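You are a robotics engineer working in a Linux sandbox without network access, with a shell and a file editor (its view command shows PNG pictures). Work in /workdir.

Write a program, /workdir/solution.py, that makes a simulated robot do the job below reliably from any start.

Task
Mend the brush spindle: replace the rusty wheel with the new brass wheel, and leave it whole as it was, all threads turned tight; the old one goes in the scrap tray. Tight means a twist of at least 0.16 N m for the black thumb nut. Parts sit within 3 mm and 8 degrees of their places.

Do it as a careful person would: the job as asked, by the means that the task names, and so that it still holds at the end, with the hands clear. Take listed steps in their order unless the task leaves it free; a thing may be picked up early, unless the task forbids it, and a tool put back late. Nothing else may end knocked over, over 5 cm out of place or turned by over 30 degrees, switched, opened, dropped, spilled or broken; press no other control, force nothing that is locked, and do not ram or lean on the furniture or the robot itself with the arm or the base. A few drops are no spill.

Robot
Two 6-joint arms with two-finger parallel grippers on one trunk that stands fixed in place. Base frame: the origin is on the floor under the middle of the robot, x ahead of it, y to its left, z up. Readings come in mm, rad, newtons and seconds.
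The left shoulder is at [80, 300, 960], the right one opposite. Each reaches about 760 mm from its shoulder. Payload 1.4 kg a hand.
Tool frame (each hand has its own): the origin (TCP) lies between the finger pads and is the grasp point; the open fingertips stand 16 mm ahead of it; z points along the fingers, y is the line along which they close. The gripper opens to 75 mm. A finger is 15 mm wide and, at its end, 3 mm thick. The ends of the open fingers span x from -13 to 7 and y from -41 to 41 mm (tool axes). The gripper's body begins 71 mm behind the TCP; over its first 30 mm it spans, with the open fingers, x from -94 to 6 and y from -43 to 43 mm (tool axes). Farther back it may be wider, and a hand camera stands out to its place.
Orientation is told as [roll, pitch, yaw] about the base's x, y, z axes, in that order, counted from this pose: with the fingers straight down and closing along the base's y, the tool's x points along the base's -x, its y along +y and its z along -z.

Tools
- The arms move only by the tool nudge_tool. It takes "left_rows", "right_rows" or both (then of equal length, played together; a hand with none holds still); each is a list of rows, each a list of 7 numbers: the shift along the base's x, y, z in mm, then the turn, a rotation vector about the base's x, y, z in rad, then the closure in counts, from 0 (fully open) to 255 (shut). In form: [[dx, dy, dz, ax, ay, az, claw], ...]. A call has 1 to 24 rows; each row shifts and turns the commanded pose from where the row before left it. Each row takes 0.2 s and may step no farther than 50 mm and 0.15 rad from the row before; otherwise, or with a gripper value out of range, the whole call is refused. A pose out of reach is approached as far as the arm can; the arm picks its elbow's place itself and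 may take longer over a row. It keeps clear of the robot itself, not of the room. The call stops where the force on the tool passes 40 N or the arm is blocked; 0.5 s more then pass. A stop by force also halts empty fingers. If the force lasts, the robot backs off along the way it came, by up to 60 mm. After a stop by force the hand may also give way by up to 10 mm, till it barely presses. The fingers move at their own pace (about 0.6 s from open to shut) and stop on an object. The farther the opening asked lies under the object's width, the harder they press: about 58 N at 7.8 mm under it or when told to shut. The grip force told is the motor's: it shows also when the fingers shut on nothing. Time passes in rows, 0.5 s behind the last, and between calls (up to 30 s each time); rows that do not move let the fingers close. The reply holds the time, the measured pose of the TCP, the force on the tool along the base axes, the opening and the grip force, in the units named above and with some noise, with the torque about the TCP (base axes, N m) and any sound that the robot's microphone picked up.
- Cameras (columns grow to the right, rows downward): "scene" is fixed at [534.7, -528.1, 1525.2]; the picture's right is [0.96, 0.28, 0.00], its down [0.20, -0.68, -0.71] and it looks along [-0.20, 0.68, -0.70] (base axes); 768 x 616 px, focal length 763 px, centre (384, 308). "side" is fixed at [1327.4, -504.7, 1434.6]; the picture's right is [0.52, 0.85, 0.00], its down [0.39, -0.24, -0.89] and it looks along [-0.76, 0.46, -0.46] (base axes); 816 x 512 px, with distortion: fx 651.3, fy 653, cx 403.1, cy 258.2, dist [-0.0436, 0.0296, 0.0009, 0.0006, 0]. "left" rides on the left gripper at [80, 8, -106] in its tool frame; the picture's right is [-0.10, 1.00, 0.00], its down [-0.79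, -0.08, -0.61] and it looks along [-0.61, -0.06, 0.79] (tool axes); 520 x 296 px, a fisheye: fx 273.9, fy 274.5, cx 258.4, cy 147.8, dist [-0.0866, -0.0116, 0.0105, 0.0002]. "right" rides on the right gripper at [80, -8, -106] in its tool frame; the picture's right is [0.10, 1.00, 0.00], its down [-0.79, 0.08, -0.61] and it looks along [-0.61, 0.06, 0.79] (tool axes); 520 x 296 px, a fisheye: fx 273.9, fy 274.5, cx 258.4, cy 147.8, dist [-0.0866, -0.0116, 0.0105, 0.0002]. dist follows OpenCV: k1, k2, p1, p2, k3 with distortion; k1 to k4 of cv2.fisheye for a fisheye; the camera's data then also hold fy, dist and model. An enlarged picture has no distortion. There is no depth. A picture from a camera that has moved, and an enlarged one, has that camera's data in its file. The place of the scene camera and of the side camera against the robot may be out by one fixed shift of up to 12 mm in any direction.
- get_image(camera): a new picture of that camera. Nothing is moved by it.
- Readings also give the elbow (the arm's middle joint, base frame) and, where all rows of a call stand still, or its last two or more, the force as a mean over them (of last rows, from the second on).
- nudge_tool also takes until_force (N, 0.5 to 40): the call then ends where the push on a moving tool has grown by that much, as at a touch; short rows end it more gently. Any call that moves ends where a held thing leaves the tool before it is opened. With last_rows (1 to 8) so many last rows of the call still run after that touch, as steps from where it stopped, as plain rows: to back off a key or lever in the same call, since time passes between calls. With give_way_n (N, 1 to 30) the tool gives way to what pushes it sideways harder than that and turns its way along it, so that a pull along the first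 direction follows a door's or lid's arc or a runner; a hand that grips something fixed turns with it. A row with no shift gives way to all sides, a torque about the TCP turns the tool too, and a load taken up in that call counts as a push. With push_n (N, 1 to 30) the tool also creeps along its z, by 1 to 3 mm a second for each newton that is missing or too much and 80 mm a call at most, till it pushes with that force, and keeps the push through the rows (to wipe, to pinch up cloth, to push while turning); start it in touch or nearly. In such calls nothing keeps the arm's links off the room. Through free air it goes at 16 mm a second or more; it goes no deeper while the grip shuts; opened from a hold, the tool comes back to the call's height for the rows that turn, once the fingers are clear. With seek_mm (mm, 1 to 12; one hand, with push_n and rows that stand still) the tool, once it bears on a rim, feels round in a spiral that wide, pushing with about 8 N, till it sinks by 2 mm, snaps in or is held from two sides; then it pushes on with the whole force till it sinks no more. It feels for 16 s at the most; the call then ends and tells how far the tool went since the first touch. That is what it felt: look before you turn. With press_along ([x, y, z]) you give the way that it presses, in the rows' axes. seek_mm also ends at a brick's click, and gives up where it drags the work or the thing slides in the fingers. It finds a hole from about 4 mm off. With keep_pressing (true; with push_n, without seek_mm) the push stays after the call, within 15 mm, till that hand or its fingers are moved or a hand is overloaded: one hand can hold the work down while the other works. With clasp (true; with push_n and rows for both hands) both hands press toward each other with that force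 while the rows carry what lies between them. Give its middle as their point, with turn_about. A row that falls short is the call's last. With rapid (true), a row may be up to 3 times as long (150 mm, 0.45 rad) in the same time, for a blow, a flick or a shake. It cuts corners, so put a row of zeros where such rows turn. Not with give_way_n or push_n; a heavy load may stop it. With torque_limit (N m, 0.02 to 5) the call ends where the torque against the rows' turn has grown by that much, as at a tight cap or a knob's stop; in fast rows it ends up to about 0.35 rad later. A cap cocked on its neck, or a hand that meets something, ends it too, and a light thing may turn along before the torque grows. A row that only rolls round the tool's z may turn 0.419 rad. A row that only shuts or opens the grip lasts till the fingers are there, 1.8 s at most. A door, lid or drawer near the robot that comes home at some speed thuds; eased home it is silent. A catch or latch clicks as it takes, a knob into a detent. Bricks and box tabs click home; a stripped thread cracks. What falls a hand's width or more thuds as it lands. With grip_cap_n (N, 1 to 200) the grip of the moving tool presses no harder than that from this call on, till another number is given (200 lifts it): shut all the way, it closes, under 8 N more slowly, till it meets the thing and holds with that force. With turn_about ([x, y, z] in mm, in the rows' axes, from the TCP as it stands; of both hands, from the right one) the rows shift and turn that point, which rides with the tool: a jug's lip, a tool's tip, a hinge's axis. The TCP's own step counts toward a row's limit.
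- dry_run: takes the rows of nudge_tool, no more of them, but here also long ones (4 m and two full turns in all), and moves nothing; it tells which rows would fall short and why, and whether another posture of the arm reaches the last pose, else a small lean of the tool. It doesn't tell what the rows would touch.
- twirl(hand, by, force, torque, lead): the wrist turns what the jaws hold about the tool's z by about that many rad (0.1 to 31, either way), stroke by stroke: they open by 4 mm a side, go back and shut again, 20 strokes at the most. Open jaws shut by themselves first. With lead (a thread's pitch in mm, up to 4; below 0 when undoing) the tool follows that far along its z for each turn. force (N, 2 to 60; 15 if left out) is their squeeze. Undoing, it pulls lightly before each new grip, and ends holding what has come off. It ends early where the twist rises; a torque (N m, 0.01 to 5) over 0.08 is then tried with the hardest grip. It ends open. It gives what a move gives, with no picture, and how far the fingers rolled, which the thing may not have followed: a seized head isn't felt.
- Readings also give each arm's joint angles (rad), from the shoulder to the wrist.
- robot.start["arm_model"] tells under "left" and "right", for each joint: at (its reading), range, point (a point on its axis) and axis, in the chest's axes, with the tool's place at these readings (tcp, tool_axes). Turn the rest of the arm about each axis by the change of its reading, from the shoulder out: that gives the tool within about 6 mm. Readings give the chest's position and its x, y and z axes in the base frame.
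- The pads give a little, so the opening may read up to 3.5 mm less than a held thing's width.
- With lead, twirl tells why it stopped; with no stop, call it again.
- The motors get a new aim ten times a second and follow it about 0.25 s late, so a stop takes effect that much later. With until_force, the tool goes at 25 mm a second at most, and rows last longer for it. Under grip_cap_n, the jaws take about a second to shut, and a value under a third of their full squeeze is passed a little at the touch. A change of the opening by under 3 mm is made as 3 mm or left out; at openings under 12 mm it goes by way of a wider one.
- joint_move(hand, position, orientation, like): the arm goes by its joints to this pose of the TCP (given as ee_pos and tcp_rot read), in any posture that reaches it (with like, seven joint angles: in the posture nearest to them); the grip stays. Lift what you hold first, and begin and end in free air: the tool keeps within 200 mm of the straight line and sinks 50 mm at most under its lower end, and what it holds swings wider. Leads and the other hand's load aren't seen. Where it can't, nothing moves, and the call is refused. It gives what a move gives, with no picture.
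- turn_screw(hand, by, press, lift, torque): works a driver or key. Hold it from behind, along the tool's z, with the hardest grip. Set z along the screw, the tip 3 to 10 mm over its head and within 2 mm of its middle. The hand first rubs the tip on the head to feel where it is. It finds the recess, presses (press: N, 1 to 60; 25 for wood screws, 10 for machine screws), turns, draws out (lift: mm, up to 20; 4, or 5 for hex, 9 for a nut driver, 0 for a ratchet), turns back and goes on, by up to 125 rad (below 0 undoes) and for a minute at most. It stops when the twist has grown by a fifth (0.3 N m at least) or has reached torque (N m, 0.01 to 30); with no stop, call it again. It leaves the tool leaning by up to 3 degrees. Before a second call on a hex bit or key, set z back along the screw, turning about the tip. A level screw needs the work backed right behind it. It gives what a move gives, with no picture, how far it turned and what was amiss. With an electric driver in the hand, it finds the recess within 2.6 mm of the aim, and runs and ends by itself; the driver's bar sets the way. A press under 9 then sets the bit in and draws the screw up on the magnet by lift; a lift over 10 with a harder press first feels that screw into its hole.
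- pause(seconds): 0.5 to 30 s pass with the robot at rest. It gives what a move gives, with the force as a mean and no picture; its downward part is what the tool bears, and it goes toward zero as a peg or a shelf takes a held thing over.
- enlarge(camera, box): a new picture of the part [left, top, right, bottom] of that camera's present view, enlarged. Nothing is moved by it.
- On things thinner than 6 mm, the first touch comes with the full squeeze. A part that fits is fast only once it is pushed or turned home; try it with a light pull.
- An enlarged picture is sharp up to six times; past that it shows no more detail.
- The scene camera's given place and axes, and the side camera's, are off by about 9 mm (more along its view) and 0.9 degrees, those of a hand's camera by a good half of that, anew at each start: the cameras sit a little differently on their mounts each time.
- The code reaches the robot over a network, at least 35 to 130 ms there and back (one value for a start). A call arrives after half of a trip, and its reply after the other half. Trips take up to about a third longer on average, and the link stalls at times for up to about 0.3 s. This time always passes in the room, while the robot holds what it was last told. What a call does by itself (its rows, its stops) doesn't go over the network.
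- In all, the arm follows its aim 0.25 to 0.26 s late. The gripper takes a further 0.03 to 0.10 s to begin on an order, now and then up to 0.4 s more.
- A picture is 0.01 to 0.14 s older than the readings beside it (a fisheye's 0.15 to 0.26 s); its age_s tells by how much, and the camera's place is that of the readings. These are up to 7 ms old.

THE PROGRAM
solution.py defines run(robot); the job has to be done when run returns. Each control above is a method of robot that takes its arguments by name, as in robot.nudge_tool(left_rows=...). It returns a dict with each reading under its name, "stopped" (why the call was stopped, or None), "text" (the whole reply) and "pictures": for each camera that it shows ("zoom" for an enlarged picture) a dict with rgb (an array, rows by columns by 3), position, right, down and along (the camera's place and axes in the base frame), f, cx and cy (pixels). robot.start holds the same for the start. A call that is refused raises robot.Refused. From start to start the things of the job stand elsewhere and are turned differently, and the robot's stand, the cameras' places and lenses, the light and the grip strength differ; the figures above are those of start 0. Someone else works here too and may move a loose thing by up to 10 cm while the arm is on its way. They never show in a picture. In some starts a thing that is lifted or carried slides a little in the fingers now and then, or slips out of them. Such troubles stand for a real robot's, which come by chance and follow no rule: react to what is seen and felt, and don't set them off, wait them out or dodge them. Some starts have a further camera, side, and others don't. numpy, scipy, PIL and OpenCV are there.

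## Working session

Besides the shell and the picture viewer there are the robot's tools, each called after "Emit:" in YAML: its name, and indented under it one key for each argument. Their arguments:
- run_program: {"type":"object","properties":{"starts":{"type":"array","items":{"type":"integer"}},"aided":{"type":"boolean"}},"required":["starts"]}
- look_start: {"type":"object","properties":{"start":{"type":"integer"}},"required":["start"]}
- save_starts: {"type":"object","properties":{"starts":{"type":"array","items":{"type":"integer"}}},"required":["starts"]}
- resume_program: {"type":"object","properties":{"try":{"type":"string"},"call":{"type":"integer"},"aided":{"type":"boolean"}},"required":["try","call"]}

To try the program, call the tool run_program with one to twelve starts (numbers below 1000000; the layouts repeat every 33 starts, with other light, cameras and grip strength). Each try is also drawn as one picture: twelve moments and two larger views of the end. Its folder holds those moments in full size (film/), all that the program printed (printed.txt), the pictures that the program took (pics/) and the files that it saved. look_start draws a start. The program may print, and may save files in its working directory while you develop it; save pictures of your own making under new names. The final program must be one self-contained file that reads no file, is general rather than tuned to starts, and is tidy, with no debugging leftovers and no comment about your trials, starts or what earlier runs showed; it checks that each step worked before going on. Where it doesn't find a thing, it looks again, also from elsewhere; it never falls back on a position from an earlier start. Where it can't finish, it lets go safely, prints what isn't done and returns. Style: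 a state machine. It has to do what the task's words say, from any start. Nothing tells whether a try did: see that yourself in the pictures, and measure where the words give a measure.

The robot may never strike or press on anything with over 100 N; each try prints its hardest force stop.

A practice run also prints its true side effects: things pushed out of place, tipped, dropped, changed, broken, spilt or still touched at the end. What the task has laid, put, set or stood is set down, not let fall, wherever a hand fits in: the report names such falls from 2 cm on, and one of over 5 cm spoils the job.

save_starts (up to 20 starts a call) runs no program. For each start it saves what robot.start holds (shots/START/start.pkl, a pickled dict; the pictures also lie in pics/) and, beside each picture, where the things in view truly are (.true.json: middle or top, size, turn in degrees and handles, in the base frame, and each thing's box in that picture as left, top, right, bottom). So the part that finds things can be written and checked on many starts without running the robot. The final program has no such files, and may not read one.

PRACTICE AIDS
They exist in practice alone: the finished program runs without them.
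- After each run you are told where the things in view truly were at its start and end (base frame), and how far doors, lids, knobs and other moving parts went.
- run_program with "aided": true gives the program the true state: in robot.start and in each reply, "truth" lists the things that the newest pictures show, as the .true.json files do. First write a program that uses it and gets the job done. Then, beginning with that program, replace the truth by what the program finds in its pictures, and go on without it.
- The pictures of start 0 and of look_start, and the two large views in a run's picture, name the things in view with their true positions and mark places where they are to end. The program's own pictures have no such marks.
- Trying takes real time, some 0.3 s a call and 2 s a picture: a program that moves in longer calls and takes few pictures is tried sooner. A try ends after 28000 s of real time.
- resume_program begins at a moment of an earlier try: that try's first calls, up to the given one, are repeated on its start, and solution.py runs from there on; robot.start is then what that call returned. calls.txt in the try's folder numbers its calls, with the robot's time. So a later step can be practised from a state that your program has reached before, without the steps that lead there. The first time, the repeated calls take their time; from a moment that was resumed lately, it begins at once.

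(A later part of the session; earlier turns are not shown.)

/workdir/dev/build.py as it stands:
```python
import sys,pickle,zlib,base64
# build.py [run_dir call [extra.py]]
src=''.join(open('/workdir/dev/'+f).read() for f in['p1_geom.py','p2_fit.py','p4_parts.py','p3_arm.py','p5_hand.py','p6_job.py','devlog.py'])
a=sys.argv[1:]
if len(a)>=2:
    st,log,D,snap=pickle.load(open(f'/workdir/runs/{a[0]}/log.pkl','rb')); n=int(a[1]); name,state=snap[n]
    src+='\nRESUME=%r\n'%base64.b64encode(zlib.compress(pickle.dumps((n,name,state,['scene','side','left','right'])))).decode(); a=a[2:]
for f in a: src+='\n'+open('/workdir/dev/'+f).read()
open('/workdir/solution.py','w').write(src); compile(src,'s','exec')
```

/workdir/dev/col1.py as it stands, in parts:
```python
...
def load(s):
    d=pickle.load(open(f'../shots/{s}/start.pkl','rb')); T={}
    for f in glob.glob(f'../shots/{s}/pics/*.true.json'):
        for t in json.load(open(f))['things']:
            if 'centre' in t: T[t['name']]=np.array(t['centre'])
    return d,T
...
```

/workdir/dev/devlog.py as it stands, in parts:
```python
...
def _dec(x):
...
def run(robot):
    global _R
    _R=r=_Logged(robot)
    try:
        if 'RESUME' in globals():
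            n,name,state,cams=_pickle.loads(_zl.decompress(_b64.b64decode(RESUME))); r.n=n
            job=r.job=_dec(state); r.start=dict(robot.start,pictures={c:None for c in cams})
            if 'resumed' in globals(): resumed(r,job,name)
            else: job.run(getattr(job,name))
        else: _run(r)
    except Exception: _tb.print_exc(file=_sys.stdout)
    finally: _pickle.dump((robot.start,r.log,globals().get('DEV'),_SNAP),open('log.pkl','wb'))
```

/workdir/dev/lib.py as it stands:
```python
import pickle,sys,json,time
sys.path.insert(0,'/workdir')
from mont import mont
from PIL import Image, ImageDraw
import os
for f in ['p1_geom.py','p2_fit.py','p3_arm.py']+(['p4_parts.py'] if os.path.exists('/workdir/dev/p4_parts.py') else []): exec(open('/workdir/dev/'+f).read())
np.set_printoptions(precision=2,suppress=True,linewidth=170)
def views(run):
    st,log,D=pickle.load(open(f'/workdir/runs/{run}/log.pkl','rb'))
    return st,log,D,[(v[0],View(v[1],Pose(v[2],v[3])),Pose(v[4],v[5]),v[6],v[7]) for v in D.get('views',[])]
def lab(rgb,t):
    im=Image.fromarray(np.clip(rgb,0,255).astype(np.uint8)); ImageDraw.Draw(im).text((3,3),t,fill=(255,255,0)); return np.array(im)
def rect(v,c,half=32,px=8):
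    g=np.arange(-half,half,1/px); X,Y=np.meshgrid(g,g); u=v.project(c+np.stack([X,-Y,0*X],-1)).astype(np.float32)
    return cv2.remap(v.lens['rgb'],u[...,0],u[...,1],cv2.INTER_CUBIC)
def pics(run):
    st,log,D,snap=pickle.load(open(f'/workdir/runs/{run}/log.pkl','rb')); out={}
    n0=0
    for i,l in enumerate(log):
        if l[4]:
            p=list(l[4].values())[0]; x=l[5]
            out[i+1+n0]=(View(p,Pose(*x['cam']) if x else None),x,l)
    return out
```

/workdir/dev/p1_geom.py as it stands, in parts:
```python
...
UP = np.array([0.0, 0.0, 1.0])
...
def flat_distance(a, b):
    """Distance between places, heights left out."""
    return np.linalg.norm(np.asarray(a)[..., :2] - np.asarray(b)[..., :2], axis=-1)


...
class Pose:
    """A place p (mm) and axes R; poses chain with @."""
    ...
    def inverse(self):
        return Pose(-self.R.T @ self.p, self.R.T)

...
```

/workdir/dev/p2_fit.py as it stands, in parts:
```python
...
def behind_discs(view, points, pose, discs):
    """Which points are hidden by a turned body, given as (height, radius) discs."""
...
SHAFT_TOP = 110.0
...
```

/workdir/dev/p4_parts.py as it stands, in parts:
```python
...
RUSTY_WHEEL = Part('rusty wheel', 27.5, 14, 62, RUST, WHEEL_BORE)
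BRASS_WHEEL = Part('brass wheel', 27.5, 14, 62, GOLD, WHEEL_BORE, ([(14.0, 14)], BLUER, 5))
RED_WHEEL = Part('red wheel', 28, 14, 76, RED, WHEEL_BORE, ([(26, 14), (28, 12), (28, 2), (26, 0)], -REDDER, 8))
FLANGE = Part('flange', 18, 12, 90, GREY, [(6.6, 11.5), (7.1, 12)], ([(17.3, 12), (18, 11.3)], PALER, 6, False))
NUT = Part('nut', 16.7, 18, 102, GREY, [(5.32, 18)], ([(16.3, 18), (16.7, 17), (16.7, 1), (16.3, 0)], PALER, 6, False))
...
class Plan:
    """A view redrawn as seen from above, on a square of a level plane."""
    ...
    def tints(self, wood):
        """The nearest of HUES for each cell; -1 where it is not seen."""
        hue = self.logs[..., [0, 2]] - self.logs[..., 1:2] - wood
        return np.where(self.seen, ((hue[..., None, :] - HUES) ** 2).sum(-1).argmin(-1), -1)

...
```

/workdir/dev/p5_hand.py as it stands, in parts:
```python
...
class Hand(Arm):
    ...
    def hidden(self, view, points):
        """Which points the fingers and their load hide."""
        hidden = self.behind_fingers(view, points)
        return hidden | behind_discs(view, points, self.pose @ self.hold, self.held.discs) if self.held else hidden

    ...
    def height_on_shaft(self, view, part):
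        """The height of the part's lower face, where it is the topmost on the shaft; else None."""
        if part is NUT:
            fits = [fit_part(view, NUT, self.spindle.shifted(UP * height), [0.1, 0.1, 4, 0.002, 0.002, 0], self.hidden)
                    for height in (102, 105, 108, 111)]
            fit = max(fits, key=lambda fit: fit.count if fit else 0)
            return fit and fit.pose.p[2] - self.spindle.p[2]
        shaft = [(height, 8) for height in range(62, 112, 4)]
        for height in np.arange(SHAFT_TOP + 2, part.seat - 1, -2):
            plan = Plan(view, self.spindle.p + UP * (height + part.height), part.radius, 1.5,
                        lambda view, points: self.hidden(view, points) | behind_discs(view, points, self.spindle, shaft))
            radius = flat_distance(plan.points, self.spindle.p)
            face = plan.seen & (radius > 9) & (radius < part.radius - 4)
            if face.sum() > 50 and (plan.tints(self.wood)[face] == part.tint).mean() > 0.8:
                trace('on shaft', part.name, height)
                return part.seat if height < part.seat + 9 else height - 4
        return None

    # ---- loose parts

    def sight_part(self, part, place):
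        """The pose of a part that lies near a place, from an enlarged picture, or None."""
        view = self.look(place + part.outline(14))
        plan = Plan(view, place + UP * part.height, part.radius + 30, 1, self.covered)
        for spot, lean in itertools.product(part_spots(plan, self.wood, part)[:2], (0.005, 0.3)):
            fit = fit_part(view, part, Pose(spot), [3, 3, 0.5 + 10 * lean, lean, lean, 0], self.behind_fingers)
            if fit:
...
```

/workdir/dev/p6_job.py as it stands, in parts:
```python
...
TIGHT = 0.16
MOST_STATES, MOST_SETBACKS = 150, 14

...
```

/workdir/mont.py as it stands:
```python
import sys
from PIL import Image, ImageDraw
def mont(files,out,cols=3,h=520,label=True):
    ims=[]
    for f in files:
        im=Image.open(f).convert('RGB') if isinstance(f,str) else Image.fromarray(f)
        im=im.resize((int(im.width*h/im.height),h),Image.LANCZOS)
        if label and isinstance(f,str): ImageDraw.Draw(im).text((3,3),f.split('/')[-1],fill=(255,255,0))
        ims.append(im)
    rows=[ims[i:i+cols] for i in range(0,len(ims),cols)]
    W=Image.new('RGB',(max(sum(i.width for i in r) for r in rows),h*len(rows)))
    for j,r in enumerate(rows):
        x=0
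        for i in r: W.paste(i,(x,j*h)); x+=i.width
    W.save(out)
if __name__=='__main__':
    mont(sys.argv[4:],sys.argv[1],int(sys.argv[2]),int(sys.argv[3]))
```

Emit:
resume_program:
  try: "010_start0"
  call: 315
  aided: true

```text
start 0: the program ran to its end; ended at 1002 s after 700 calls; force stops 0; side effects: none; picture: runs/012_start0/film.png
truly, at the start (base frame, mm): brass wheel middle [326.0, 192.0, 756.0], turned -11.0 degrees; red scouring wheel middle [445.0, 226.0, 832.0], turned -45.0 degrees; silver clamp flange middle [445.0, 226.0, 845.0], turned -45.0 degrees; black thumb nut middle [445.0, 226.0, 860.0], turned -45.0 degrees; rusty wheel middle [445.0, 226.0, 818.0], turned -45.0 degrees; scrap tray top [547.0, -78.0, 744.0], turned -44.0 degrees; funnel middle [438.0, -509.0, 872.0], turned -5.0 degrees; dark hardboard middle [364.0, 272.0, 744.0], turned -45.0 degrees; scrap tray middle [547.0, -78.0, 751.0], turned -44.0 degrees; green brush spindle middle [445.0, 226.0, 804.0], turned -45.0 degrees; waste jar middle [615.0, -573.0, 884.0], turned -55.0 degrees; lid middle [615.0, -573.0, 954.0], turned -55.0 degrees; brush spindle leaflet middle [518.0, 545.0, 873.0], turned -47.0 degrees
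truly, at the end (base frame, mm): brass wheel middle [446.0, 226.0, 818.0], turned 0.0 degrees; red scouring wheel middle [422.0, 78.0, 756.0], turned -66.0 degrees; silver clamp flange middle [393.0, 364.0, 755.0], turned -29.0 degrees; black thumb nut middle [319.0, 304.0, 758.0], turned 20.0 degrees; rusty wheel middle [545.0, -84.0, 751.0], turned -101.0 degrees; scrap tray top [547.0, -78.0, 744.0], turned -44.0 degrees; green brush spindle middle [446.0, 226.0, 804.0], turned -45.0 degrees; funnel middle [438.0, -509.0, 872.0], turned -5.0 degrees; dark hardboard middle [364.0, 272.0, 744.0], turned -45.0 degrees; scrap tray middle [547.0, -78.0, 751.0], turned -44.0 degrees; folded grey t-shirt middle [721.0, 66.0, 771.0], turned -44.0 degrees; folded grey t-shirt middle [725.0, 58.0, 750.0], turned -46.0 degrees; lid middle [615.0, -573.0, 954.0], turned -55.0 degrees; waste jar middle [615.0, -573.0, 884.0], turned -55.0 degrees
.0, 0)]
   715 track 81 1.0 [-0.22 -0.85  0.6 ] [0.1  0.06 0.18]
Setback: the brass wheel is not in sight
== 762 t=783 recover ['brass'] None [([446.0, 226.0, 818.0], 0.0, 0)]
   770 track 83 1.0 [ 0.27 -0.49  0.3 ] [0.09 0.06 0.18]
Setback: the brass wheel is not in sight
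== 817 t=830 recover ['brass'] None [([446.0, 226.0, 818.0], 0.0, 0)]
   825 track 86 1.0 [ 0.44 -1.02  0.43] [0.09 0.06 0.18]
Setback: the brass wheel is not in sight
== 872 t=878 recover ['brass'] None [([446.0, 226.0, 818.0], 0.0, 0)]
   880 track 79 1.0 [-0.05 -0.58 -0.08] [0.1  0.06 0.18]
Setback: the brass wheel is not in sight
== 928 t=926 recover ['brass'] None [([446.0, 226.0, 818.0], 0.0, 0)]
   936 track 79 1.0 [ 0.31 -0.31 -0.02] [0.1  0.06 0.18]
Setback: the brass wheel is not in sight
== 983 t=974 recover ['brass'] None [([446.0, 226.0, 818.0], 0.0, 0)]
   991 track 78 1.0 [ 0.12 -0.69  0.38] [0.1  0.06 0.18]
Traceback (most recent call last):
  File "solution.py", line 1603, in run
    if 'resumed' in globals(): resumed(r,job,name)
                               ~~~~~~~^^^^^^^^^^^^
  File "solution.py", line 1614, in resumed
    job.run(job.choose)
    ~~~~~~~^^^^^^^^^^^^
  File "solution.py", line 1166, in run
    state = state()
  File "solution.py", line 1510, in recover
    hand.find(self.part)
    ~~~~~~~~~^^^^^^^^^^^
  File "solution.py", line 1030, in find
    if not any(self.spot_part(part, view) for view in self.lookouts(self.places.pop(part, None))):
           ~~~^^^^^^^^^^^^^^^^^^^^^^^^^^^^^^^^^^^^^^^^^^^^^^^^^^^^^^^^^^^^^^^^^^^^^^^^^^^^^^^^^^^
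  File "solution.py", line 1030, in <genexpr>
    if not any(self.spot_part(part, view) for view in self.lookouts(self.places.pop(part, None))):
               ~~~~~~~~~~~~~~^^^^^^^^^^^^
  File "solution.py", line 1023, in spot_part
    pose = None if any(taken) and part.tint != GREY else self.sight_part(part, spot)
                                                         ~~~~~~~~~~~~~~~^^^^^^^^^^^^
  File "solution.py", line 1010, in sight_part
    view = self.look(place + part.outline(14))
  File "solution.py", line 709, in look
    return enlarged(self.robot, self.side, view, view.project(points), margin)
  File "solution.py", line 778, in enlarged
    reply = robot.enlarge(camera=camera, box=[int(v) for v in (*low, *high)])
  File "solution.py", line 1550, in call
    if len(s.log)>=LIMIT: raise RuntimeError('dev call limit')
                          ^^^^^^^^^^^^^^^^^^^^^^^^^^^^^^^^^^^^
RuntimeError: dev call limit
```

```bash
cd /workdir/runs/012_start0; head -42 printed.txt | cut -c1-170; cd /workdir/dev; sed -i 's/^    n0=0/    n0=min(snap) if snap else 0/' lib.py; python3 - <<'E'
exec(open('/workdir/dev/lib.py').read())
P=pics('012_start0'); print([(n,x['by'][-3]) for n,(v,x,l) in P.items() if 405<n<560])
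E
```

```text
== 315 t=384 take_scrap [] None []
   332 learnt [433.45 225.13 753.14] [ 0.02 -0.38  0.78  3.07  0.35 -1.27] [1.54 2.76 0.1 ] [ 0.26 -0.35]
   335 tray score 0.96 [526.45 -83.87 751.14]
   338 tray score 0.94 [526.45 -86.87 751.14]
   368 touch rusty wheel 0.92 [0. 0. 0.]
== 371 t=443 lay_in_tray [] rusty wheel [([525.0, 138.0, 785.0], -59.0, 1)]
   375 tray score 0.84 [526.45 -86.87 751.14]
   395 put rusty wheel -2.3 [ 3.9   2.16 -1.72]
== 397 t=468 check_scrap [] None [([545.0, -84.0, 751.0], -101.0, 0)]
   402 tray score 0.95 [526.45 -83.87 751.14]
   403 scrap [526.45 -83.87 748.14] [527.03 -88.62 748.12]
== 403 t=473 fetch [] None [([326.0, 192.0, 756.0], -11.0, 0)]
   430 touch brass wheel 1.68 [-2.47  2.1  -0.35]
   442 touch brass wheel 1.23 [ 1.02 -0.56 -0.32]
   446 hold brass wheel 41 48 [ 1.47 -0.65 -0.61] 0.22
== 446 t=512 mount [] brass wheel [([326.0, 192.0, 796.0], -11.0, 0)]
   449 track 78 1.0 [0.53 1.32 0.46] [0.1  0.07 0.19]
   450 hold brass wheel 39 48 [0.08 0.04 0.04] 0.38
   462 over [0.86 0.41 0.07]
   483 down brass wheel 0.1 [ 1.11  0.8  -0.48] 3.02
   486 track 79 1.0 [-0.09 -0.54  0.16] [0.1  0.06 0.18]
Setback: the brass wheel is not on its seat
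== 486 t=548 recover ['brass'] None [([446.0, 226.0, 818.0], 0.0, 0)]
   494 track 82 1.0 [-0.15 -1.01  0.09] [0.09 0.06 0.18]
Setback: the brass wheel is not in sight
== 542 t=594 recover ['brass'] None [([446.0, 226.0, 818.0], 0.0, 0)]
   550 track 81 1.0 [ 0.1  -0.36  0.18] [0.1  0.07 0.18]
Setback: the brass wheel is not in sight
== 597 t=641 recover ['brass'] None [([446.0, 226.0, 818.0], 0.0, 0)]
   605 track 84 1.0 [ 0.51 -0.46  0.19] [0.09 0.06 0.18]
Setback: the brass wheel is not in sight
== 652 t=688 recover ['brass'] None [([446.0, 226.0, 818.0], 0.0, 0)]
   660 track 82 1.0 [ 0.18 -0.39  0.7 ] [0.09 0.06 0.18]
Setback: the brass wheel is not in sight
== 707 t=735 recover ['brass'] None [([446.0, 226.0, 818.0], 0.0, 0)]
   715 track 81 1.0 [-0.22 -0.85  0.6 ] [0.1  0.06 0.18]
Setback: the brass wheel is not in sight
== 762 t=783 recover ['brass'] None [([446.0, 226.0, 818.0], 0.0, 0)]
   770 track 83 1.0 [ 0.27 -0.49  0.3 ] [0.09 0.06 0.18]
Setback: the brass wheel is not in sight
== 817 t=830 recover ['brass'] None [([446.0, 226.0, 818.0], 0.0, 0)]
   825 track 86 1.0 [ 0.44 -1.02  0.43] [0.09 0.06 0.18]
[(407, 'sight_spindle'), (411, 'sight_part'), (430, 'sight_part'), (442, 'sight_part'), (446, 'check_hold'), (449, 'track_spindle'), (450, 'check_hold'), (486, 'track_spindle'), (491, 'sight_spindle'), (494, 'track_spindle'), (497, '<genexpr>'), (498, 'sight_part'), (499, 'sight_part'), (500, 'sight_part'), (503, '<genexpr>'), (504, 'sight_part'), (505, 'sight_part'), (506, 'sight_part'), (509, '<genexpr>'), (510, 'sight_part'), (511, 'sight_part'), (512, 'sight_part'), (515, '<genexpr>'), (518, '<genexpr>'), (519, 'sight_part'), (520, 'sight_part'), (521, 'sight_part'), (524, '<genexpr>'), (525, 'sight_part'), (526, 'sight_part'), (527, 'sight_part'), (530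, '<genexpr>'), (531, 'sight_part'), (532, 'sight_part'), (533, 'sight_part'), (536, '<genexpr>'), (539, '<genexpr>'), (540, 'sight_part'), (541, 'sight_part'), (542, 'sight_part'), (547, 'sight_spindle'), (550, 'track_spindle'), (553, '<genexpr>'), (554, 'sight_part'), (555, 'sight_part'), (558, '<genexpr>'), (559, 'sight_part')]
```

```bash
cd /workdir/dev; cat > /tmp/a.py <<'E'
trace=lambda *a:print('   ',*a)
exec(open('/workdir/dev/lib.py').read())
P=pics('012_start0'); ims=[]
for n in (411,442,450,486,494): ims.append(lab(P[n][0].lens['rgb'],str(n)))
v,x,l=P[486]; sp=Pose(*x['spindle'])
pl=Plan(v,sp.p+UP*76,32,0.25,lambda v,p:np.zeros(len(p),bool))
t=pl.tints(x['wood']); pal=np.array([(150,110,70),(255,0,0),(200,80,0),(255,230,0),(130,130,130),(0,160,0),(150,220,180),(0,0,0)],np.uint8)
ims.append(np.clip(np.exp(pl.logs)-6,0,255).astype(np.uint8)); ims.append(pal[t])
mont(ims,'/tmp/m.png',4,380)
E
python3 /tmp/a.py
```

```text
(no output)
```

View /tmp/m.png

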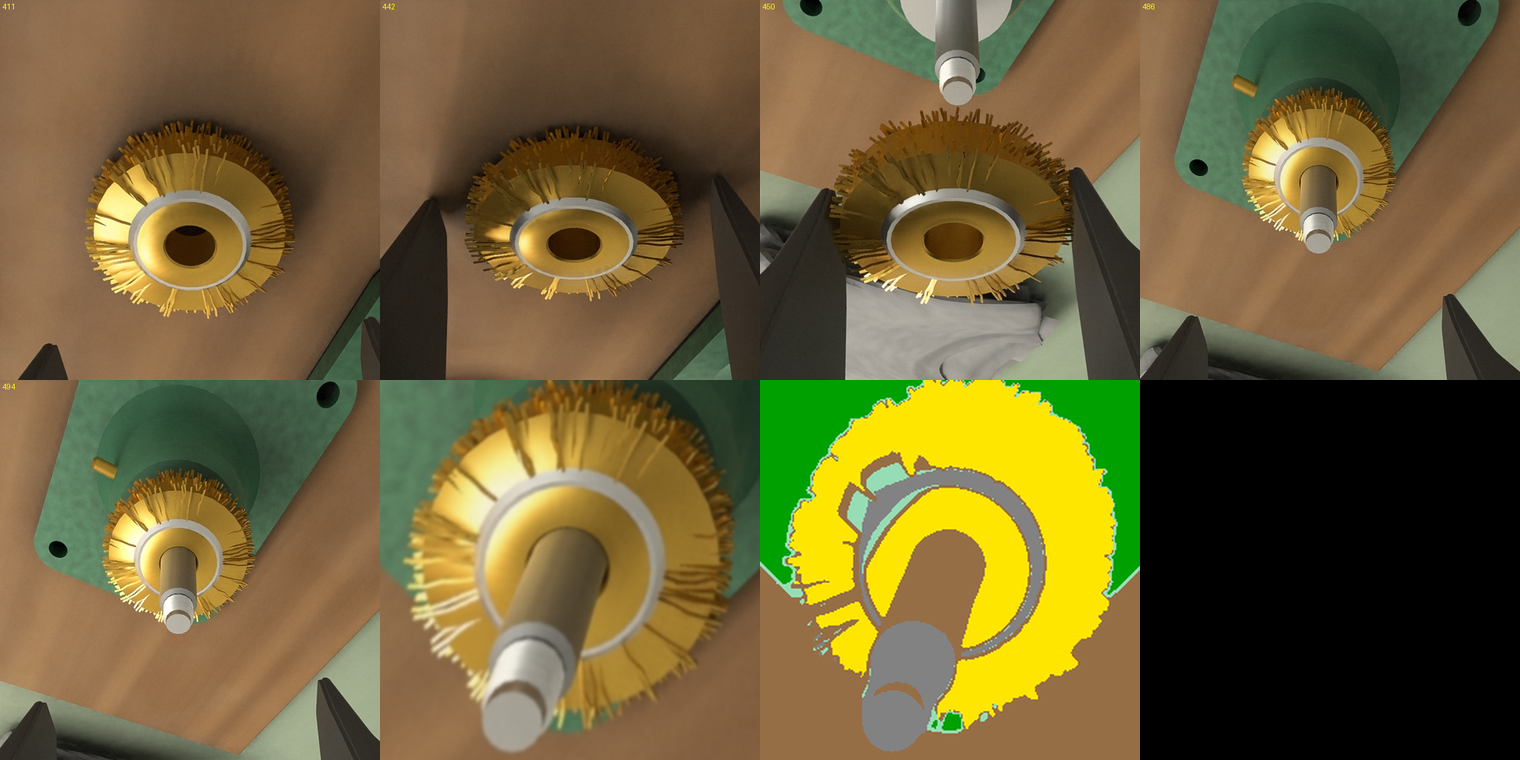

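```bash
cd /workdir/dev; python3 - <<'E'
s=open('p5_hand.py').read()
i,j=s.index('        shaft = [(height, 8)'),s.index('    # ---- loose parts')
s=s[:i]+'''        shaft = [(height, 8) for height in range(62, 112, 4)]
        heights, shares = np.arange(SHAFT_TOP + 2, part.seat - 3, -2), []
        for height in heights:
            plan = Plan(view, self.spindle.p + UP * (height + part.height), part.radius, 1.5,
                        lambda view, points: self.hidden(view, points) | behind_discs(view, points, self.spindle, shaft))
            radius = flat_distance(plan.points, self.spindle.p)
            face = plan.seen & (radius > 9) & (radius < part.radius - 3)
            shares.append((plan.tints(self.wood)[face] == part.tint).sum() / max(face.sum(), 50))
        height = heights[np.argmax(shares > np.max(shares) - 0.1)]
        trace('on shaft', part.name, height - part.seat, max(shares))
        if max(shares) < 0.55:
            return None
        return part.seat if height < part.seat + 10 else height - 5

'''+s[j:]
open('p5_hand.py','w').write(s)
E
cat > hh.py <<'E'
trace=lambda *a,**k:print('   ',*a)
exec(open('/workdir/dev/lib.py').read()); exec(open('/workdir/dev/p5_hand.py').read())
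def hand_of(v,x):
    h=object.__new__(Hand); tool=Pose(*x['tool'])
    class H(Hand): pose=tool
    h.__class__=H; h.opening=x['opening']; h.spindle=Pose(*x['spindle']); h.wood=x['wood']; h.mount=tool.inverse()@Pose(*x['cam'])
    h.held=next((p for p in(RUSTY_WHEEL,BRASS_WHEEL,RED_WHEEL,FLANGE,NUT) if p.name==x['held']),None); h.hold=x['hold'] and Pose(*x['hold']); h.bench=h.spindle.p[2]; h.places={}
    return h
E
cat > /tmp/a.py <<'E'
exec(open('/workdir/dev/hh.py').read())
for run,ns in(('010_start0',(40,185,230,275)),('012_start0',(486,494))):
  P=pics(run)
  for n in ns:
    v,x,l=P[n]; h=hand_of(v,x); print(n)
    for p in(RUSTY_WHEEL,BRASS_WHEEL,RED_WHEEL,FLANGE): h.height_on_shaft(v,p)
    print('    nut',h.height_on_shaft(v,NUT))
E
python3 /tmp/a.py; echo 'def resumed(r,job,name): job.run(job.choose)' > r2.py; sed -i 's/MOST_STATES, MOST_SETBACKS = 150, 14/MOST_STATES, MOST_SETBACKS = 150, 3/' p6_job.py; python3 build.py 012_start0 486 r2.py
```

```text
40
    on shaft rusty wheel 50.0 0.0587248322147651
    on shaft brass wheel 50.0 0.0
    on shaft red wheel 2.0 0.5739268680445151
    on shaft flange 20.0 1.0
    nut None
185
    on shaft rusty wheel 50.0 0.030864197530864196
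    on shaft brass wheel 50.0 0.0
    on shaft red wheel 2.0 0.6444444444444445
    on shaft flange 6.0 1.0
    nut None
230
    on shaft rusty wheel 50.0 0.02880658436213992
    on shaft brass wheel 50.0 0.0
    on shaft red wheel 4.0 1.0
    on shaft flange 22.0 0.14583333333333334
    nut None
275
    on shaft rusty wheel 2.0 0.9916107382550335
    on shaft brass wheel 50.0 0.0
    on shaft red wheel 36.0 0.0
    on shaft flange 22.0 0.15625
    nut None
486
    on shaft rusty wheel 50.0 0.0016722408026755853
    on shaft brass wheel 6.0 0.7370184254606366
    on shaft red wheel 36.0 0.0
    on shaft flange 22.0 0.140625
    nut None
494
    on shaft rusty wheel 50.0 0.0016501650165016502
    on shaft brass wheel 6.0 0.7420435510887772
    on shaft red wheel 36.0 0.0
    on shaft flange 22.0 0.15104166666666666
    nut None
```

Emit:
resume_program:
  try: "012_start0"
  call: 486
  aided: true

```text
start 0: the program ran to its end; ended at 585 s after 97 calls; force stops 0; side effects: none; picture: runs/013_start0/film.png
truly, at the start (base frame, mm): brass wheel middle [326.0, 192.0, 756.0], turned -11.0 degrees; red scouring wheel middle [445.0, 226.0, 832.0], turned -45.0 degrees; silver clamp flange middle [445.0, 226.0, 845.0], turned -45.0 degrees; black thumb nut middle [445.0, 226.0, 860.0], turned -45.0 degrees; rusty wheel middle [445.0, 226.0, 818.0], turned -45.0 degrees; scrap tray top [547.0, -78.0, 744.0], turned -44.0 degrees; funnel middle [438.0, -509.0, 872.0], turned -5.0 degrees; dark hardboard middle [364.0, 272.0, 744.0], turned -45.0 degrees; scrap tray middle [547.0, -78.0, 751.0], turned -44.0 degrees; green brush spindle middle [445.0, 226.0, 804.0], turned -45.0 degrees; waste jar middle [615.0, -573.0, 884.0], turned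 -55.0 degrees; lid middle [615.0, -573.0, 954.0], turned -55.0 degrees; brush spindle leaflet middle [518.0, 545.0, 873.0], turned -47.0 degrees
truly, at the end (base frame, mm): brass wheel middle [446.0, 226.0, 818.0], turned 0.0 degrees; red scouring wheel middle [422.0, 78.0, 756.0], turned -66.0 degrees; silver clamp flange middle [393.0, 364.0, 755.0], turned -29.0 degrees; black thumb nut middle [319.0, 304.0, 758.0], turned 20.0 degrees; rusty wheel middle [545.0, -84.0, 751.0], turned -101.0 degrees; scrap tray top [547.0, -78.0, 744.0], turned -44.0 degrees; dark hardboard middle [364.0, 272.0, 744.0], turned -45.0 degrees; funnel middle [438.0, -509.0, 872.0], turned -5.0 degrees; green brush spindle middle [446.0, 226.0, 804.0], turned -45.0 degrees; brush spindle leaflet middle [518.0, 545.0, 873.0], turned -47.0 degrees; scrap tray middle [547.0, -78.0, 751.0], turned -44.0 degrees; lid middle [615.0, -573.0, 954.0], turned -55.0 degrees; waste jar middle [615.0, -573.0, 884.0], turned -55.0 degrees; teal t-shirt middle [163.0, 676.0, 779.0], its own corners (two of the hem, then the upper outer ends) [[211.0, 665.0, 745.0], [157.0, 667.0, 745.0], [101.0, 777.0, 745.0], [167.0, 723.0, 745.0]], the middle of its top edge [155.0, 713.0, 802.0], 16% lying open
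== 486 t=548 fetch ['brass'] None []
Setback: the left arm stopped short: None
== 561 t=560 recover ['brass'] None [([422.0, 78.0, 756.0], -66.0, 0)]
Setback: the left arm stopped short: None
== 562 t=562 recover ['brass'] None [([422.0, 78.0, 756.0], -66.0, 0)]
   571 track 87 1.0 [-0.21  0.13  0.91] [0.09 0.06 0.18]
   571 on shaft red wheel 36.0 0.0
== 575 t=572 fetch ['brass'] None [([422.0, 78.0, 756.0], -66.0, 0)]
Setback: the left arm stopped short: None
== 578 t=579 recover ['brass'] None [([422.0, 78.0, 756.0], -66.0, 0)]
Setback: the left arm stopped short: None
Not done: mount the red wheel, mount the flange, mount the nut, tighten the nut
```

```bash
cd /workdir/runs; sed -n '1,3p;313,318p;484,488p' 012_start0/calls.txt; wc -l 012_start0/calls.txt; echo; sed -n '484,500p' 013_start0/calls.txt; cd ../dev; python3 - <<'E'
exec(open('/workdir/dev/lib.py').read())
st,log,D,snap=pickle.load(open('/workdir/runs/013_start0/log.pkl','rb'))
print(st['t'],st['left_ee_pos'],snap[486][1][2]['left'][2]['aim'],snap[486][1][2]['left'][2]['reading'])
for i,l in enumerate(log):
    if l[0]!='dry_run' or i<3: print(487+i,l[0],{k:(np.array(v).sum(0) if 'rows' in k else v) for k,v in l[2].items()}, l[3].get('left_ee_pos'), l[3].get('text','')[:200] if l[0]=='dry_run' else l[3].get('stopped'))
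    if i>80: break
print(log[74][3]['text'])
E
```

```text
1 2.0 s nudge_tool
2 2.1 s get_image
3 2.2 s enlarge
313 381.4 s nudge_tool
314 382.5 s nudge_tool
315 384.3 s nudge_tool
316 386.5 s nudge_tool
317 390.0 s nudge_tool
318 390.8 s nudge_tool
484 545.5 s nudge_tool
485 548.1 s nudge_tool
486 548.2 s enlarge
487 549.6 s nudge_tool
488 550.7 s nudge_tool
1015 012_start0/calls.txt

484 545.5 s nudge_tool
485 548.1 s nudge_tool
486 548.2 s enlarge
487 550.9 s nudge_tool
488 551.0 s dry_run
489 551.1 s dry_run
490 551.2 s dry_run
491 551.3 s dry_run
492 551.4 s dry_run
493 551.5 s dry_run
494 551.6 s dry_run
495 551.8 s dry_run
496 551.8 s dry_run
497 552.0 s dry_run
498 552.0 s dry_run
499 552.2 s dry_run
500 552.3 s dry_run
548.2 [447.4, 227.7, 905.5] ('Obj', 'Pose', {'p': ('Val', array([445.62, 228.4 , 908.43])), 'R': ('Val', array([[-0.94,  0.26,  0.24],
       [ 0.27,  0.96,  0.01],
       [-0.23,  0.07, -0.97]]))}) ('Obj', 'Pose', {'p': ('Val', array([447.4, 227.8, 905.5])), 'R': ('Val', array([[-0.93,  0.27,  0.24],
       [ 0.27,  0.96,  0.01],
       [-0.23,  0.07, -0.97]]))})
487 nudge_tool {'left_rows': array([-171.74,   83.75,   92.99,    0.02,    0.16,    0.21,  200.  ])} [278.6, 310.6, 1003.0] None
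488 dry_run {'left_rows': array([-91.14,  19.47,  45.54,   0.  ,   0.02,  -0.  ,  20.  ])} None left hand would fall short: row 1 (row 1: joint 4 at its end (1 is at the shoulder); short by 29.0 mm and 0.0 rad; no clear posture reaches the last pose from here; it does with the tool turned by [0.
489 dry_run {'left_rows': array([-75.84,  16.11,  46.06,   0.02,   0.08,  -0.  ,  20.  ])} None left hand would fall short: row 1 (row 1: joint 4 at its end (1 is at the shoulder); short by 30.0 mm and 0.035 rad; no clear posture reaches the last pose from here; it does with the tool turned by [
561 nudge_tool {'left_rows': array([-79.15,   8.47,  25.5 ,   0.01,   0.01,   0.1 , 100.  ])} [199.6, 320.2, 1029.6] None
562 nudge_tool {'left_rows': array([ 0.,  0.,  0.,  0.,  0.,  0., 60.])} [199.6, 320.2, 1029.5] None
563 nudge_tool {'left_rows': array([ 0.,  0.,  0.,  0.,  0.,  0., 60.])} [199.6, 320.2, 1029.5] None
564 nudge_tool {'left_rows': array([-0., -0.,  0., -0., -0.,  0., 40.])} [199.6, 320.2, 1029.5] None
565 joint_move {'hand': 'left', 'position': [199.59956671441026, 320.19970097960356, 1029.5000329553754], 'orientation': [0.06999912937558839, -0.06800026715206808, 0.028000364628878772], 'like': [-0.056108548889520674, -0.37154860866624073, 0.0, 1.9185354782510065, 1.5247935534690589, 1.63882063942322, -0.02814249258342725]} [199.7, 320.3, 1029.5] None
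567 nudge_tool {'left_rows': array([154.87, -72.34, -75.52,  -0.02,  -0.14,  -0.31, 180.  ])} [351.7, 249.4, 952.8] None
568 enlarge {'camera': 'left', 'box': [187, 0, 338, 162]} None None
t: 560.3
left_ee_pos: [199.6, 320.2, 1029.6]
left_tcp_rot: [0.07, -0.068, 0.028]
left_ft_force: [0.7, -0.2, 0.7]
left_mean force: [1.19, -0.22, 0.88]
left_moment: [0.01, -0.03, 0.02]
left_opening: 68.7
left_gripper_force: 0.1
left_joint angles: [-0.054, -0.372, 0.0, 1.918, 1.525, 1.639, -0.026]
left_elbow: [-16.0, 295.9, 1206.1]
right_ee_pos: [296.5, -297.6, 1000.8]
right_tcp_rot: [0.007, -0.162, -0.023]
right_ft_force: [0.5, -0.3, -0.3]
right_mean force: [0.23, -0.16, 0.2]
right_moment: [0.02, 0.01, 0.01]
right_opening: 74.8
right_gripper_force: 0.3
right_joint angles: [0.003, -0.113, 0.0, 1.834, 1.258, 1.569, 0.026]
right_elbow: [50.1, -300.1, 1222.0]
left joints allow a turn about the tool's z of: [0.349, -0.698]
chest position: [0.0, -0.2, 960.0]
chest axes: [[1.0, 0.0, 0.0], [0.0, 1.0, 0.0], [0.0, 0.0, 1.0]]
```

```bash
cd /workdir/dev; python3 - <<'E'
def sub(f,a,b):
    s=open(f).read(); assert s.count(a)==1,(f,a,s.count(a)); open(f,'w').write(s.replace(a,b))
sub('devlog.py',"job=r.job=_dec(state);","job=r.job=_dec(state); job.hand=getattr(job,job.hand.side) if hasattr(job,'hand') else job.left;")
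E
python3 build.py 012_start0 486 r2.py
```

```text
(no output)
```

Emit:
resume_program:
  try: "012_start0"
  call: 486
  aided: true

```text
start 0: the program ran to its end; ended at 942 s after 331 calls; force stops 0; side effects: none; picture: runs/014_start0/film.png
truly, at the start (base frame, mm): brass wheel middle [326.0, 192.0, 756.0], turned -11.0 degrees; red scouring wheel middle [445.0, 226.0, 832.0], turned -45.0 degrees; silver clamp flange middle [445.0, 226.0, 845.0], turned -45.0 degrees; black thumb nut middle [445.0, 226.0, 860.0], turned -45.0 degrees; rusty wheel middle [445.0, 226.0, 818.0], turned -45.0 degrees; scrap tray top [547.0, -78.0, 744.0], turned -44.0 degrees; funnel middle [438.0, -509.0, 872.0], turned -5.0 degrees; dark hardboard middle [364.0, 272.0, 744.0], turned -45.0 degrees; scrap tray middle [547.0, -78.0, 751.0], turned -44.0 degrees; green brush spindle middle [445.0, 226.0, 804.0], turned -45.0 degrees; waste jar middle [615.0, -573.0, 884.0], turned -55.0 degrees; lid middle [615.0, -573.0, 954.0], turned -55.0 degrees; brush spindle leaflet middle [518.0, 545.0, 873.0], turned -47.0 degrees
truly, at the end (base frame, mm): brass wheel middle [447.0, 226.0, 818.0], turned 0.0 degrees; red scouring wheel middle [447.0, 226.0, 832.0], turned -46.0 degrees; silver clamp flange middle [447.0, 226.0, 845.0], turned -51.0 degrees; black thumb nut middle [447.0, 226.0, 860.0], turned 71.0 degrees; rusty wheel middle [545.0, -84.0, 751.0], turned -101.0 degrees; scrap tray top [547.0, -78.0, 744.0], turned -44.0 degrees; dark hardboard middle [365.0, 272.0, 744.0], turned -45.0 degrees; funnel middle [438.0, -509.0, 872.0], turned -5.0 degrees; green brush spindle middle [447.0, 226.0, 804.0], turned -45.0 degrees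; brush spindle leaflet middle [518.0, 545.0, 873.0], turned -47.0 degrees; scrap tray middle [547.0, -78.0, 751.0], turned -44.0 degrees; lid middle [615.0, -573.0, 954.0], turned -55.0 degrees; waste jar middle [615.0, -573.0, 884.0], turned -55.0 degrees; teal t-shirt middle [163.0, 676.0, 779.0], its own corners (two of the hem, then the upper outer ends) [[211.0, 665.0, 745.0], [157.0, 667.0, 745.0], [101.0, 777.0, 745.0], [167.0, 723.0, 745.0]], the middle of its top edge [155.0, 713.0, 802.0], 16% lying open
 [([392.0, 364.0, 794.0], -29.0, 1)]
   594 track 74 1.0 [ 0.15 -0.27 -0.06] [0.1  0.07 0.19]
   595 hold flange 29 32 [ 0.38 -0.14 -0.28] 0.42
   607 over [ 0.19  0.81 -0.46]
   619 down flange -0.3 [ 0.37 -0.51 -0.1 ] 2.74
   622 track 78 1.0 [-0.14 -0.39  0.28] [0.1  0.06 0.18]
   622 on shaft flange 4.0 1.0
== 622 t=670 fetch ['brass', 'red', 'flange'] None [([319.0, 304.0, 758.0], 20.0, 0)]
   645 touch nut 0.82 [-1.96 -0.21 -0.17]
   649 hold nut 48 17 [-1.35 -0.09 -0.46] 0.31
== 649 t=694 mount ['brass', 'red', 'flange'] nut [([319.0, 305.0, 798.0], 19.0, 0)]
   652 track 97 1.0 [-0.68  0.71 -0.01] [0.06 0.08 0.14]
   653 hold nut 48 17 [-0.1  -0.33  0.22] 0.16
   666 over [ 0.49 -0.07  3.15]
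   671 down nut 1.4 [ 0.55 -0.98 -1.85] 3.74
== 671 t=716 start_thread ['brass', 'red', 'flange'] nut [([446.0, 226.0, 868.0], 97.0, 0)]
   672 started 0.04 [ -0.16   0.88 109.06]
   677 pull 0.19 -9.91 3.74
== 679 t=727 tighten ['brass', 'red', 'flange', 'nut'] None [([446.0, 226.0, 867.0], -83.0, 0)]
   682 track 97 1.0 [-0.9  -0.04 -0.25] [0.07 0.08 0.13]
   690 stroke 108.79 [0.   0.06 0.09] [  0.66   0.88 112.52]
   694 track 97 1.0 [ 0.17  0.12 -0.01] [0.07 0.08 0.13]
   702 stroke 107.99 [0.1  0.06 0.02] [  0.68   0.23 112.19]
   706 track 97 1.0 [-0.1  -0.17  0.09] [0.07 0.08 0.13]
   713 stroke 107.36 [0.06 0.08 0.04] [  0.53   0.31 110.53]
   717 track 97 1.0 [-0.04  0.64 -0.13] [0.07 0.08 0.13]
   725 stroke 106.46 [0.05 0.01 0.08] [  0.44   0.14 111.13]
   729 track 97 1.0 [ 0.17 -0.27 -0.1 ] [0.06 0.08 0.12]
   738 stroke 105.77 [0.09 0.06 0.04] [  0.5   -0.13 109.8 ]
   742 track 97 1.0 [-0.43 -0.15  0.21] [0.07 0.08 0.12]
   752 stroke 105.1 [0.05 0.03 0.07] [  1.12   1.21 110.84]
   756 track 97 1.0 [ 0.35  0.24 -0.07] [0.07 0.08 0.13]
   763 stroke 104.34 [0.06 0.03 0.04] [  0.4   -0.31 108.35]
   767 track 96 1.0 [0.06 0.12 0.17] [0.07 0.08 0.12]
   775 stroke 103.6 [ 0.04 -0.01  0.  ] [  0.41  -0.08 108.46]
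   779 track 97 1.0 [-0.34  0.12 -0.31] [0.07 0.08 0.12]
   798 stroke 102.82 [0.02 0.05 0.03 0.01 0.04 0.05 0.04 0.04 0.06 0.04 0.03 0.02 0.07 0.02 0.05] [  0.77   0.05 106.88]
   802 track 96 1.0 [0.21 0.2  0.29] [0.07 0.08 0.13]
   813 stroke 102.01 [0.02 0.05 0.22 0.17 0.44 0.23] [  3.65  -0.82 106.42]
== 814 t=937 finish ['brass', 'red', 'flange', 'nut'] None [([447.0, 226.0, 860.0], 71.0, 0)]
   816 track 86 1.0 [ 1.52 -0.22  0.22] [0.09 0.06 0.18]
   816 final 101.68
The spindle is mended and the rusty wheel lies in the scrap tray.
```

```bash
cd /workdir/dev; head -16 ../runs/014_start0/printed.txt | cut -c1-150; python3 - <<'E'
exec(open('/workdir/dev/lib.py').read())
st,log,D,snap=pickle.load(open('/workdir/runs/014_start0/log.pkl','rb'))
for i,l in enumerate(log):
    n=487+i
    if n>=796 and l[0]=='nudge_tool':
        T={t['name']:t for t in l[3]['truth']}; o=l[3]
        print(n,np.array(l[2]['left_rows']).sum(0)[:6],'yaw',round(np.degrees(o['left_tcp_rot'][2])),o['left_opening'],o['left_gripper_force'],o['left_moment'],o['left_ft_force'],[(T[k]['centre'],T[k]['yaw']) for k in('black thumb nut','green brush spindle') if k in T],[T[k]['yaw'] for k in('silver clamp flange','red scouring wheel') if k in T])
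print([k for k in T['black thumb nut']], log[-8][3]['text'][-300:])
E
```

```text
== 486 t=548 fetch ['brass'] None []
   510 touch red wheel 2.35 [-2.31  1.39  0.02]
   522 touch red wheel 2.84 [-0.68 -0.04 -0.09]
   526 hold red wheel 45 32 [-0.3   0.16 -0.42] 0.33
== 526 t=583 mount ['brass'] red wheel [([423.0, 79.0, 794.0], -66.0, 0)]
   529 track 78 1.0 [-0.02 -0.79  0.02] [0.1  0.06 0.18]
   530 hold red wheel 48 32 [-0.1   0.08  0.16] 0.27
   543 over [0.34 0.05 0.13]
   560 down red wheel -0.2 [ 1.68  0.05 -0.73] 7.26
   563 track 75 1.0 [ 0.04  0.52 -0.13] [0.1  0.07 0.19]
   563 on shaft red wheel 4.0 1.0
== 563 t=617 fetch ['brass', 'red'] None [([393.0, 364.0, 755.0], -29.0, 0)]
   587 touch flange 1.12 [-0.3  -0.14 -0.1 ]
   591 hold flange 38 33 [-2.83 -0.44 -0.66] 0.74
== 591 t=641 mount ['brass', 'red'] flange [([392.0, 364.0, 794.0], -29.0, 1)]
   594 track 74 1.0 [ 0.15 -0.27 -0.06] [0.1  0.07 0.19]
796 [ 0.81 -0.35  0.1  -0.    0.01 -0.21] yaw -81 33.0 26.2 [0.17, -0.22, 0.07] [-1.5, -0.7, 0.8] [([447.0, 226.0, 861.0], 133.0), ([447.0, 226.0, 804.0], -45.0)] [-50.0, -46.0]
797 [ 0.69 -0.48  0.08 -0.    0.01 -0.21] yaw -92 33.0 26.9 [0.1, -0.05, 0.02] [-4.2, -0.2, 0.4] [([447.0, 226.0, 861.0], 121.0), ([447.0, 226.0, 804.0], -45.0)] [-50.0, -46.0]
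798 [ 0.56 -0.63 -0.43 -0.    0.01 -0.21] yaw -104 33.0 26.7 [0.02, -0.13, 0.05] [-1.3, -1.3, 0.2] [([447.0, 226.0, 861.0], 109.0), ([447.0, 226.0, 804.0], -45.0)] [-50.0, -46.0]
799 [0. 0. 0. 0. 0. 0.] yaw -105 47.0 0.1 [-0.01, 0.03, 0.03] [0.0, -0.6, 0.4] [([447.0, 226.0, 861.0], 109.0), ([447.0, 226.0, 804.0], -45.0)] [-50.0, -46.0]
800 [0. 0. 0. 0. 0. 0.] yaw -105 47.0 0.0 [0.0, 0.02, 0.04] [-1.1, 0.3, 0.2] [([447.0, 226.0, 861.0], 109.0), ([447.0, 226.0, 804.0], -45.0)] [-50.0, -46.0]
801 [-7.11 -5.1   0.94  0.04 -0.21  3.09] yaw 72 47.0 0.0 [0.01, -0.03, 0.0] [-1.3, 0.6, -0.1] [([447.0, 226.0, 861.0], 109.0), ([447.0, 226.0, 804.0], -45.0)] [-50.0, -46.0]
803 [-2.51  0.33 -2.38 -0.    0.   -0.  ] yaw 72 47.0 0.0 [-0.04, 0.01, -0.01] [1.2, -0.6, -0.3] [([447.0, 226.0, 861.0], 109.0), ([447.0, 226.0, 804.0], -45.0)] [-50.0, -46.0]
804 [-1.13  0.02  0.03 -0.   -0.   -0.  ] yaw 72 47.0 0.1 [0.01, 0.0, 0.0] [2.0, 0.6, 0.5] [([447.0, 226.0, 861.0], 109.0), ([447.0, 226.0, 804.0], -45.0)] [-50.0, -46.0]
805 [-0.83 -0.04  0.28 -0.   -0.   -0.  ] yaw 72 47.0 0.0 [-0.02, 0.01, 0.02] [2.5, -0.5, 0.5] [([447.0, 226.0, 861.0], 109.0), ([447.0, 226.0, 804.0], -45.0)] [-50.0, -46.0]
806 [0. 0. 0. 0. 0. 0.] yaw 72 32.9 26.4 [-0.01, -0.05, 0.01] [0.7, -0.3, 0.5] [([447.0, 226.0, 861.0], 109.0), ([447.0, 226.0, 804.0], -45.0)] [-50.0, -46.0]
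807 [0. 0. 0. 0. 0. 0.] yaw 72 32.9 27.0 [0.01, 0.03, 0.0] [0.0, -0.7, -0.2] [([447.0, 226.0, 861.0], 109.0), ([447.0, 226.0, 804.0], -45.0)] [-50.0, -46.0]
808 [ 4.23  0.59  0.34  0.01  0.01 -0.2 ] yaw 61 33.0 26.5 [-0.06, -0.27, 0.02] [-1.0, -1.0, 1.9] [([447.0, 226.0, 860.0], 99.0), ([447.0, 226.0, 804.0], -45.0)] [-50.0, -46.0]
809 [-0.36  0.86  0.2  -0.    0.01 -0.2 ] yaw 49 33.0 26.9 [-0.1, -0.21, 0.05] [0.1, 0.3, -0.6] [([447.0, 226.0, 860.0], 87.0), ([447.0, 226.0, 804.0], -45.0)] [-50.0, -46.0]
810 [-0.17  0.89 -0.34 -0.    0.01 -0.2 ] yaw 38 32.9 26.4 [0.03, -0.02, 0.22] [1.2, -1.1, 0.8] [([447.0, 226.0, 860.0], 78.0), ([447.0, 226.0, 804.0], -45.0)] [-50.0, -46.0]
811 [ 0.01  0.88 -0.12 -0.    0.01 -0.2 ] yaw 26 32.3 27.1 [0.08, -0.01, 0.17] [0.9, -1.0, -0.5] [([447.0, 226.0, 860.0], 75.0), ([447.0, 226.0, 804.0], -45.0)] [-50.0, -46.0]
812 [ 0.18  0.86  0.04 -0.    0.01 -0.2 ] yaw 16 32.5 28.7 [0.15, 0.04, 0.44] [0.6, -0.6, -0.2] [([447.0, 226.0, 860.0], 71.0), ([447.0, 226.0, 804.0], -45.0)] [-51.0, -46.0]
813 [ 0.42  0.82 -0.04 -0.    0.01 -0.21] yaw 4 32.9 30.7 [-0.02, -0.01, 0.23] [2.3, -1.6, 0.8] [([447.0, 226.0, 860.0], 71.0), ([447.0, 226.0, 804.0], -45.0)] [-51.0, -46.0]
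814 [0. 0. 0. 0. 0. 0.] yaw 2 46.9 0.0 [0.0, 0.02, 0.07] [0.6, -0.1, 0.4] [([447.0, 226.0, 860.0], 71.0), ([447.0, 226.0, 804.0], -45.0)] [-51.0, -46.0]
815 [ 0.96  1.05 39.06 -0.    0.02 -0.31] yaw -16 46.9 0.1 [0.02, 0.01, 0.03] [-0.2, -0.1, -1.0] [([447.0, 226.0, 860.0], 71.0), ([447.0, 226.0, 804.0], -45.0)] [-51.0, -46.0]
817 [-170.66   83.99   92.85    0.02    0.16    0.22] yaw -4 46.9 0.1 [-0.01, -0.02, 0.01] [0.5, 0.2, 0.2] [([447.0, 226.0, 860.0], 71.0), ([447.0, 226.0, 804.0], -45.0)] [-51.0, -46.0]
['name', 'centre', 'size', 'yaw', 'tilt', 'foot_top_z'] g: 74.8
right_gripper_force: 0.1
right_joint angles: [0.003, -0.117, 0.0, 1.834, 1.262, 1.569, 0.026]
right_elbow: [48.9, -299.8, 1221.9]
left joints allow a turn about the tool's z of: [2.967, -1.222]
chest position: [0.0, -0.2, 960.0]
chest axes: [[1.0, 0.0, 0.0], [0.0, 1.0, 0.0], [0.0, 0.0, 1.0]]
```

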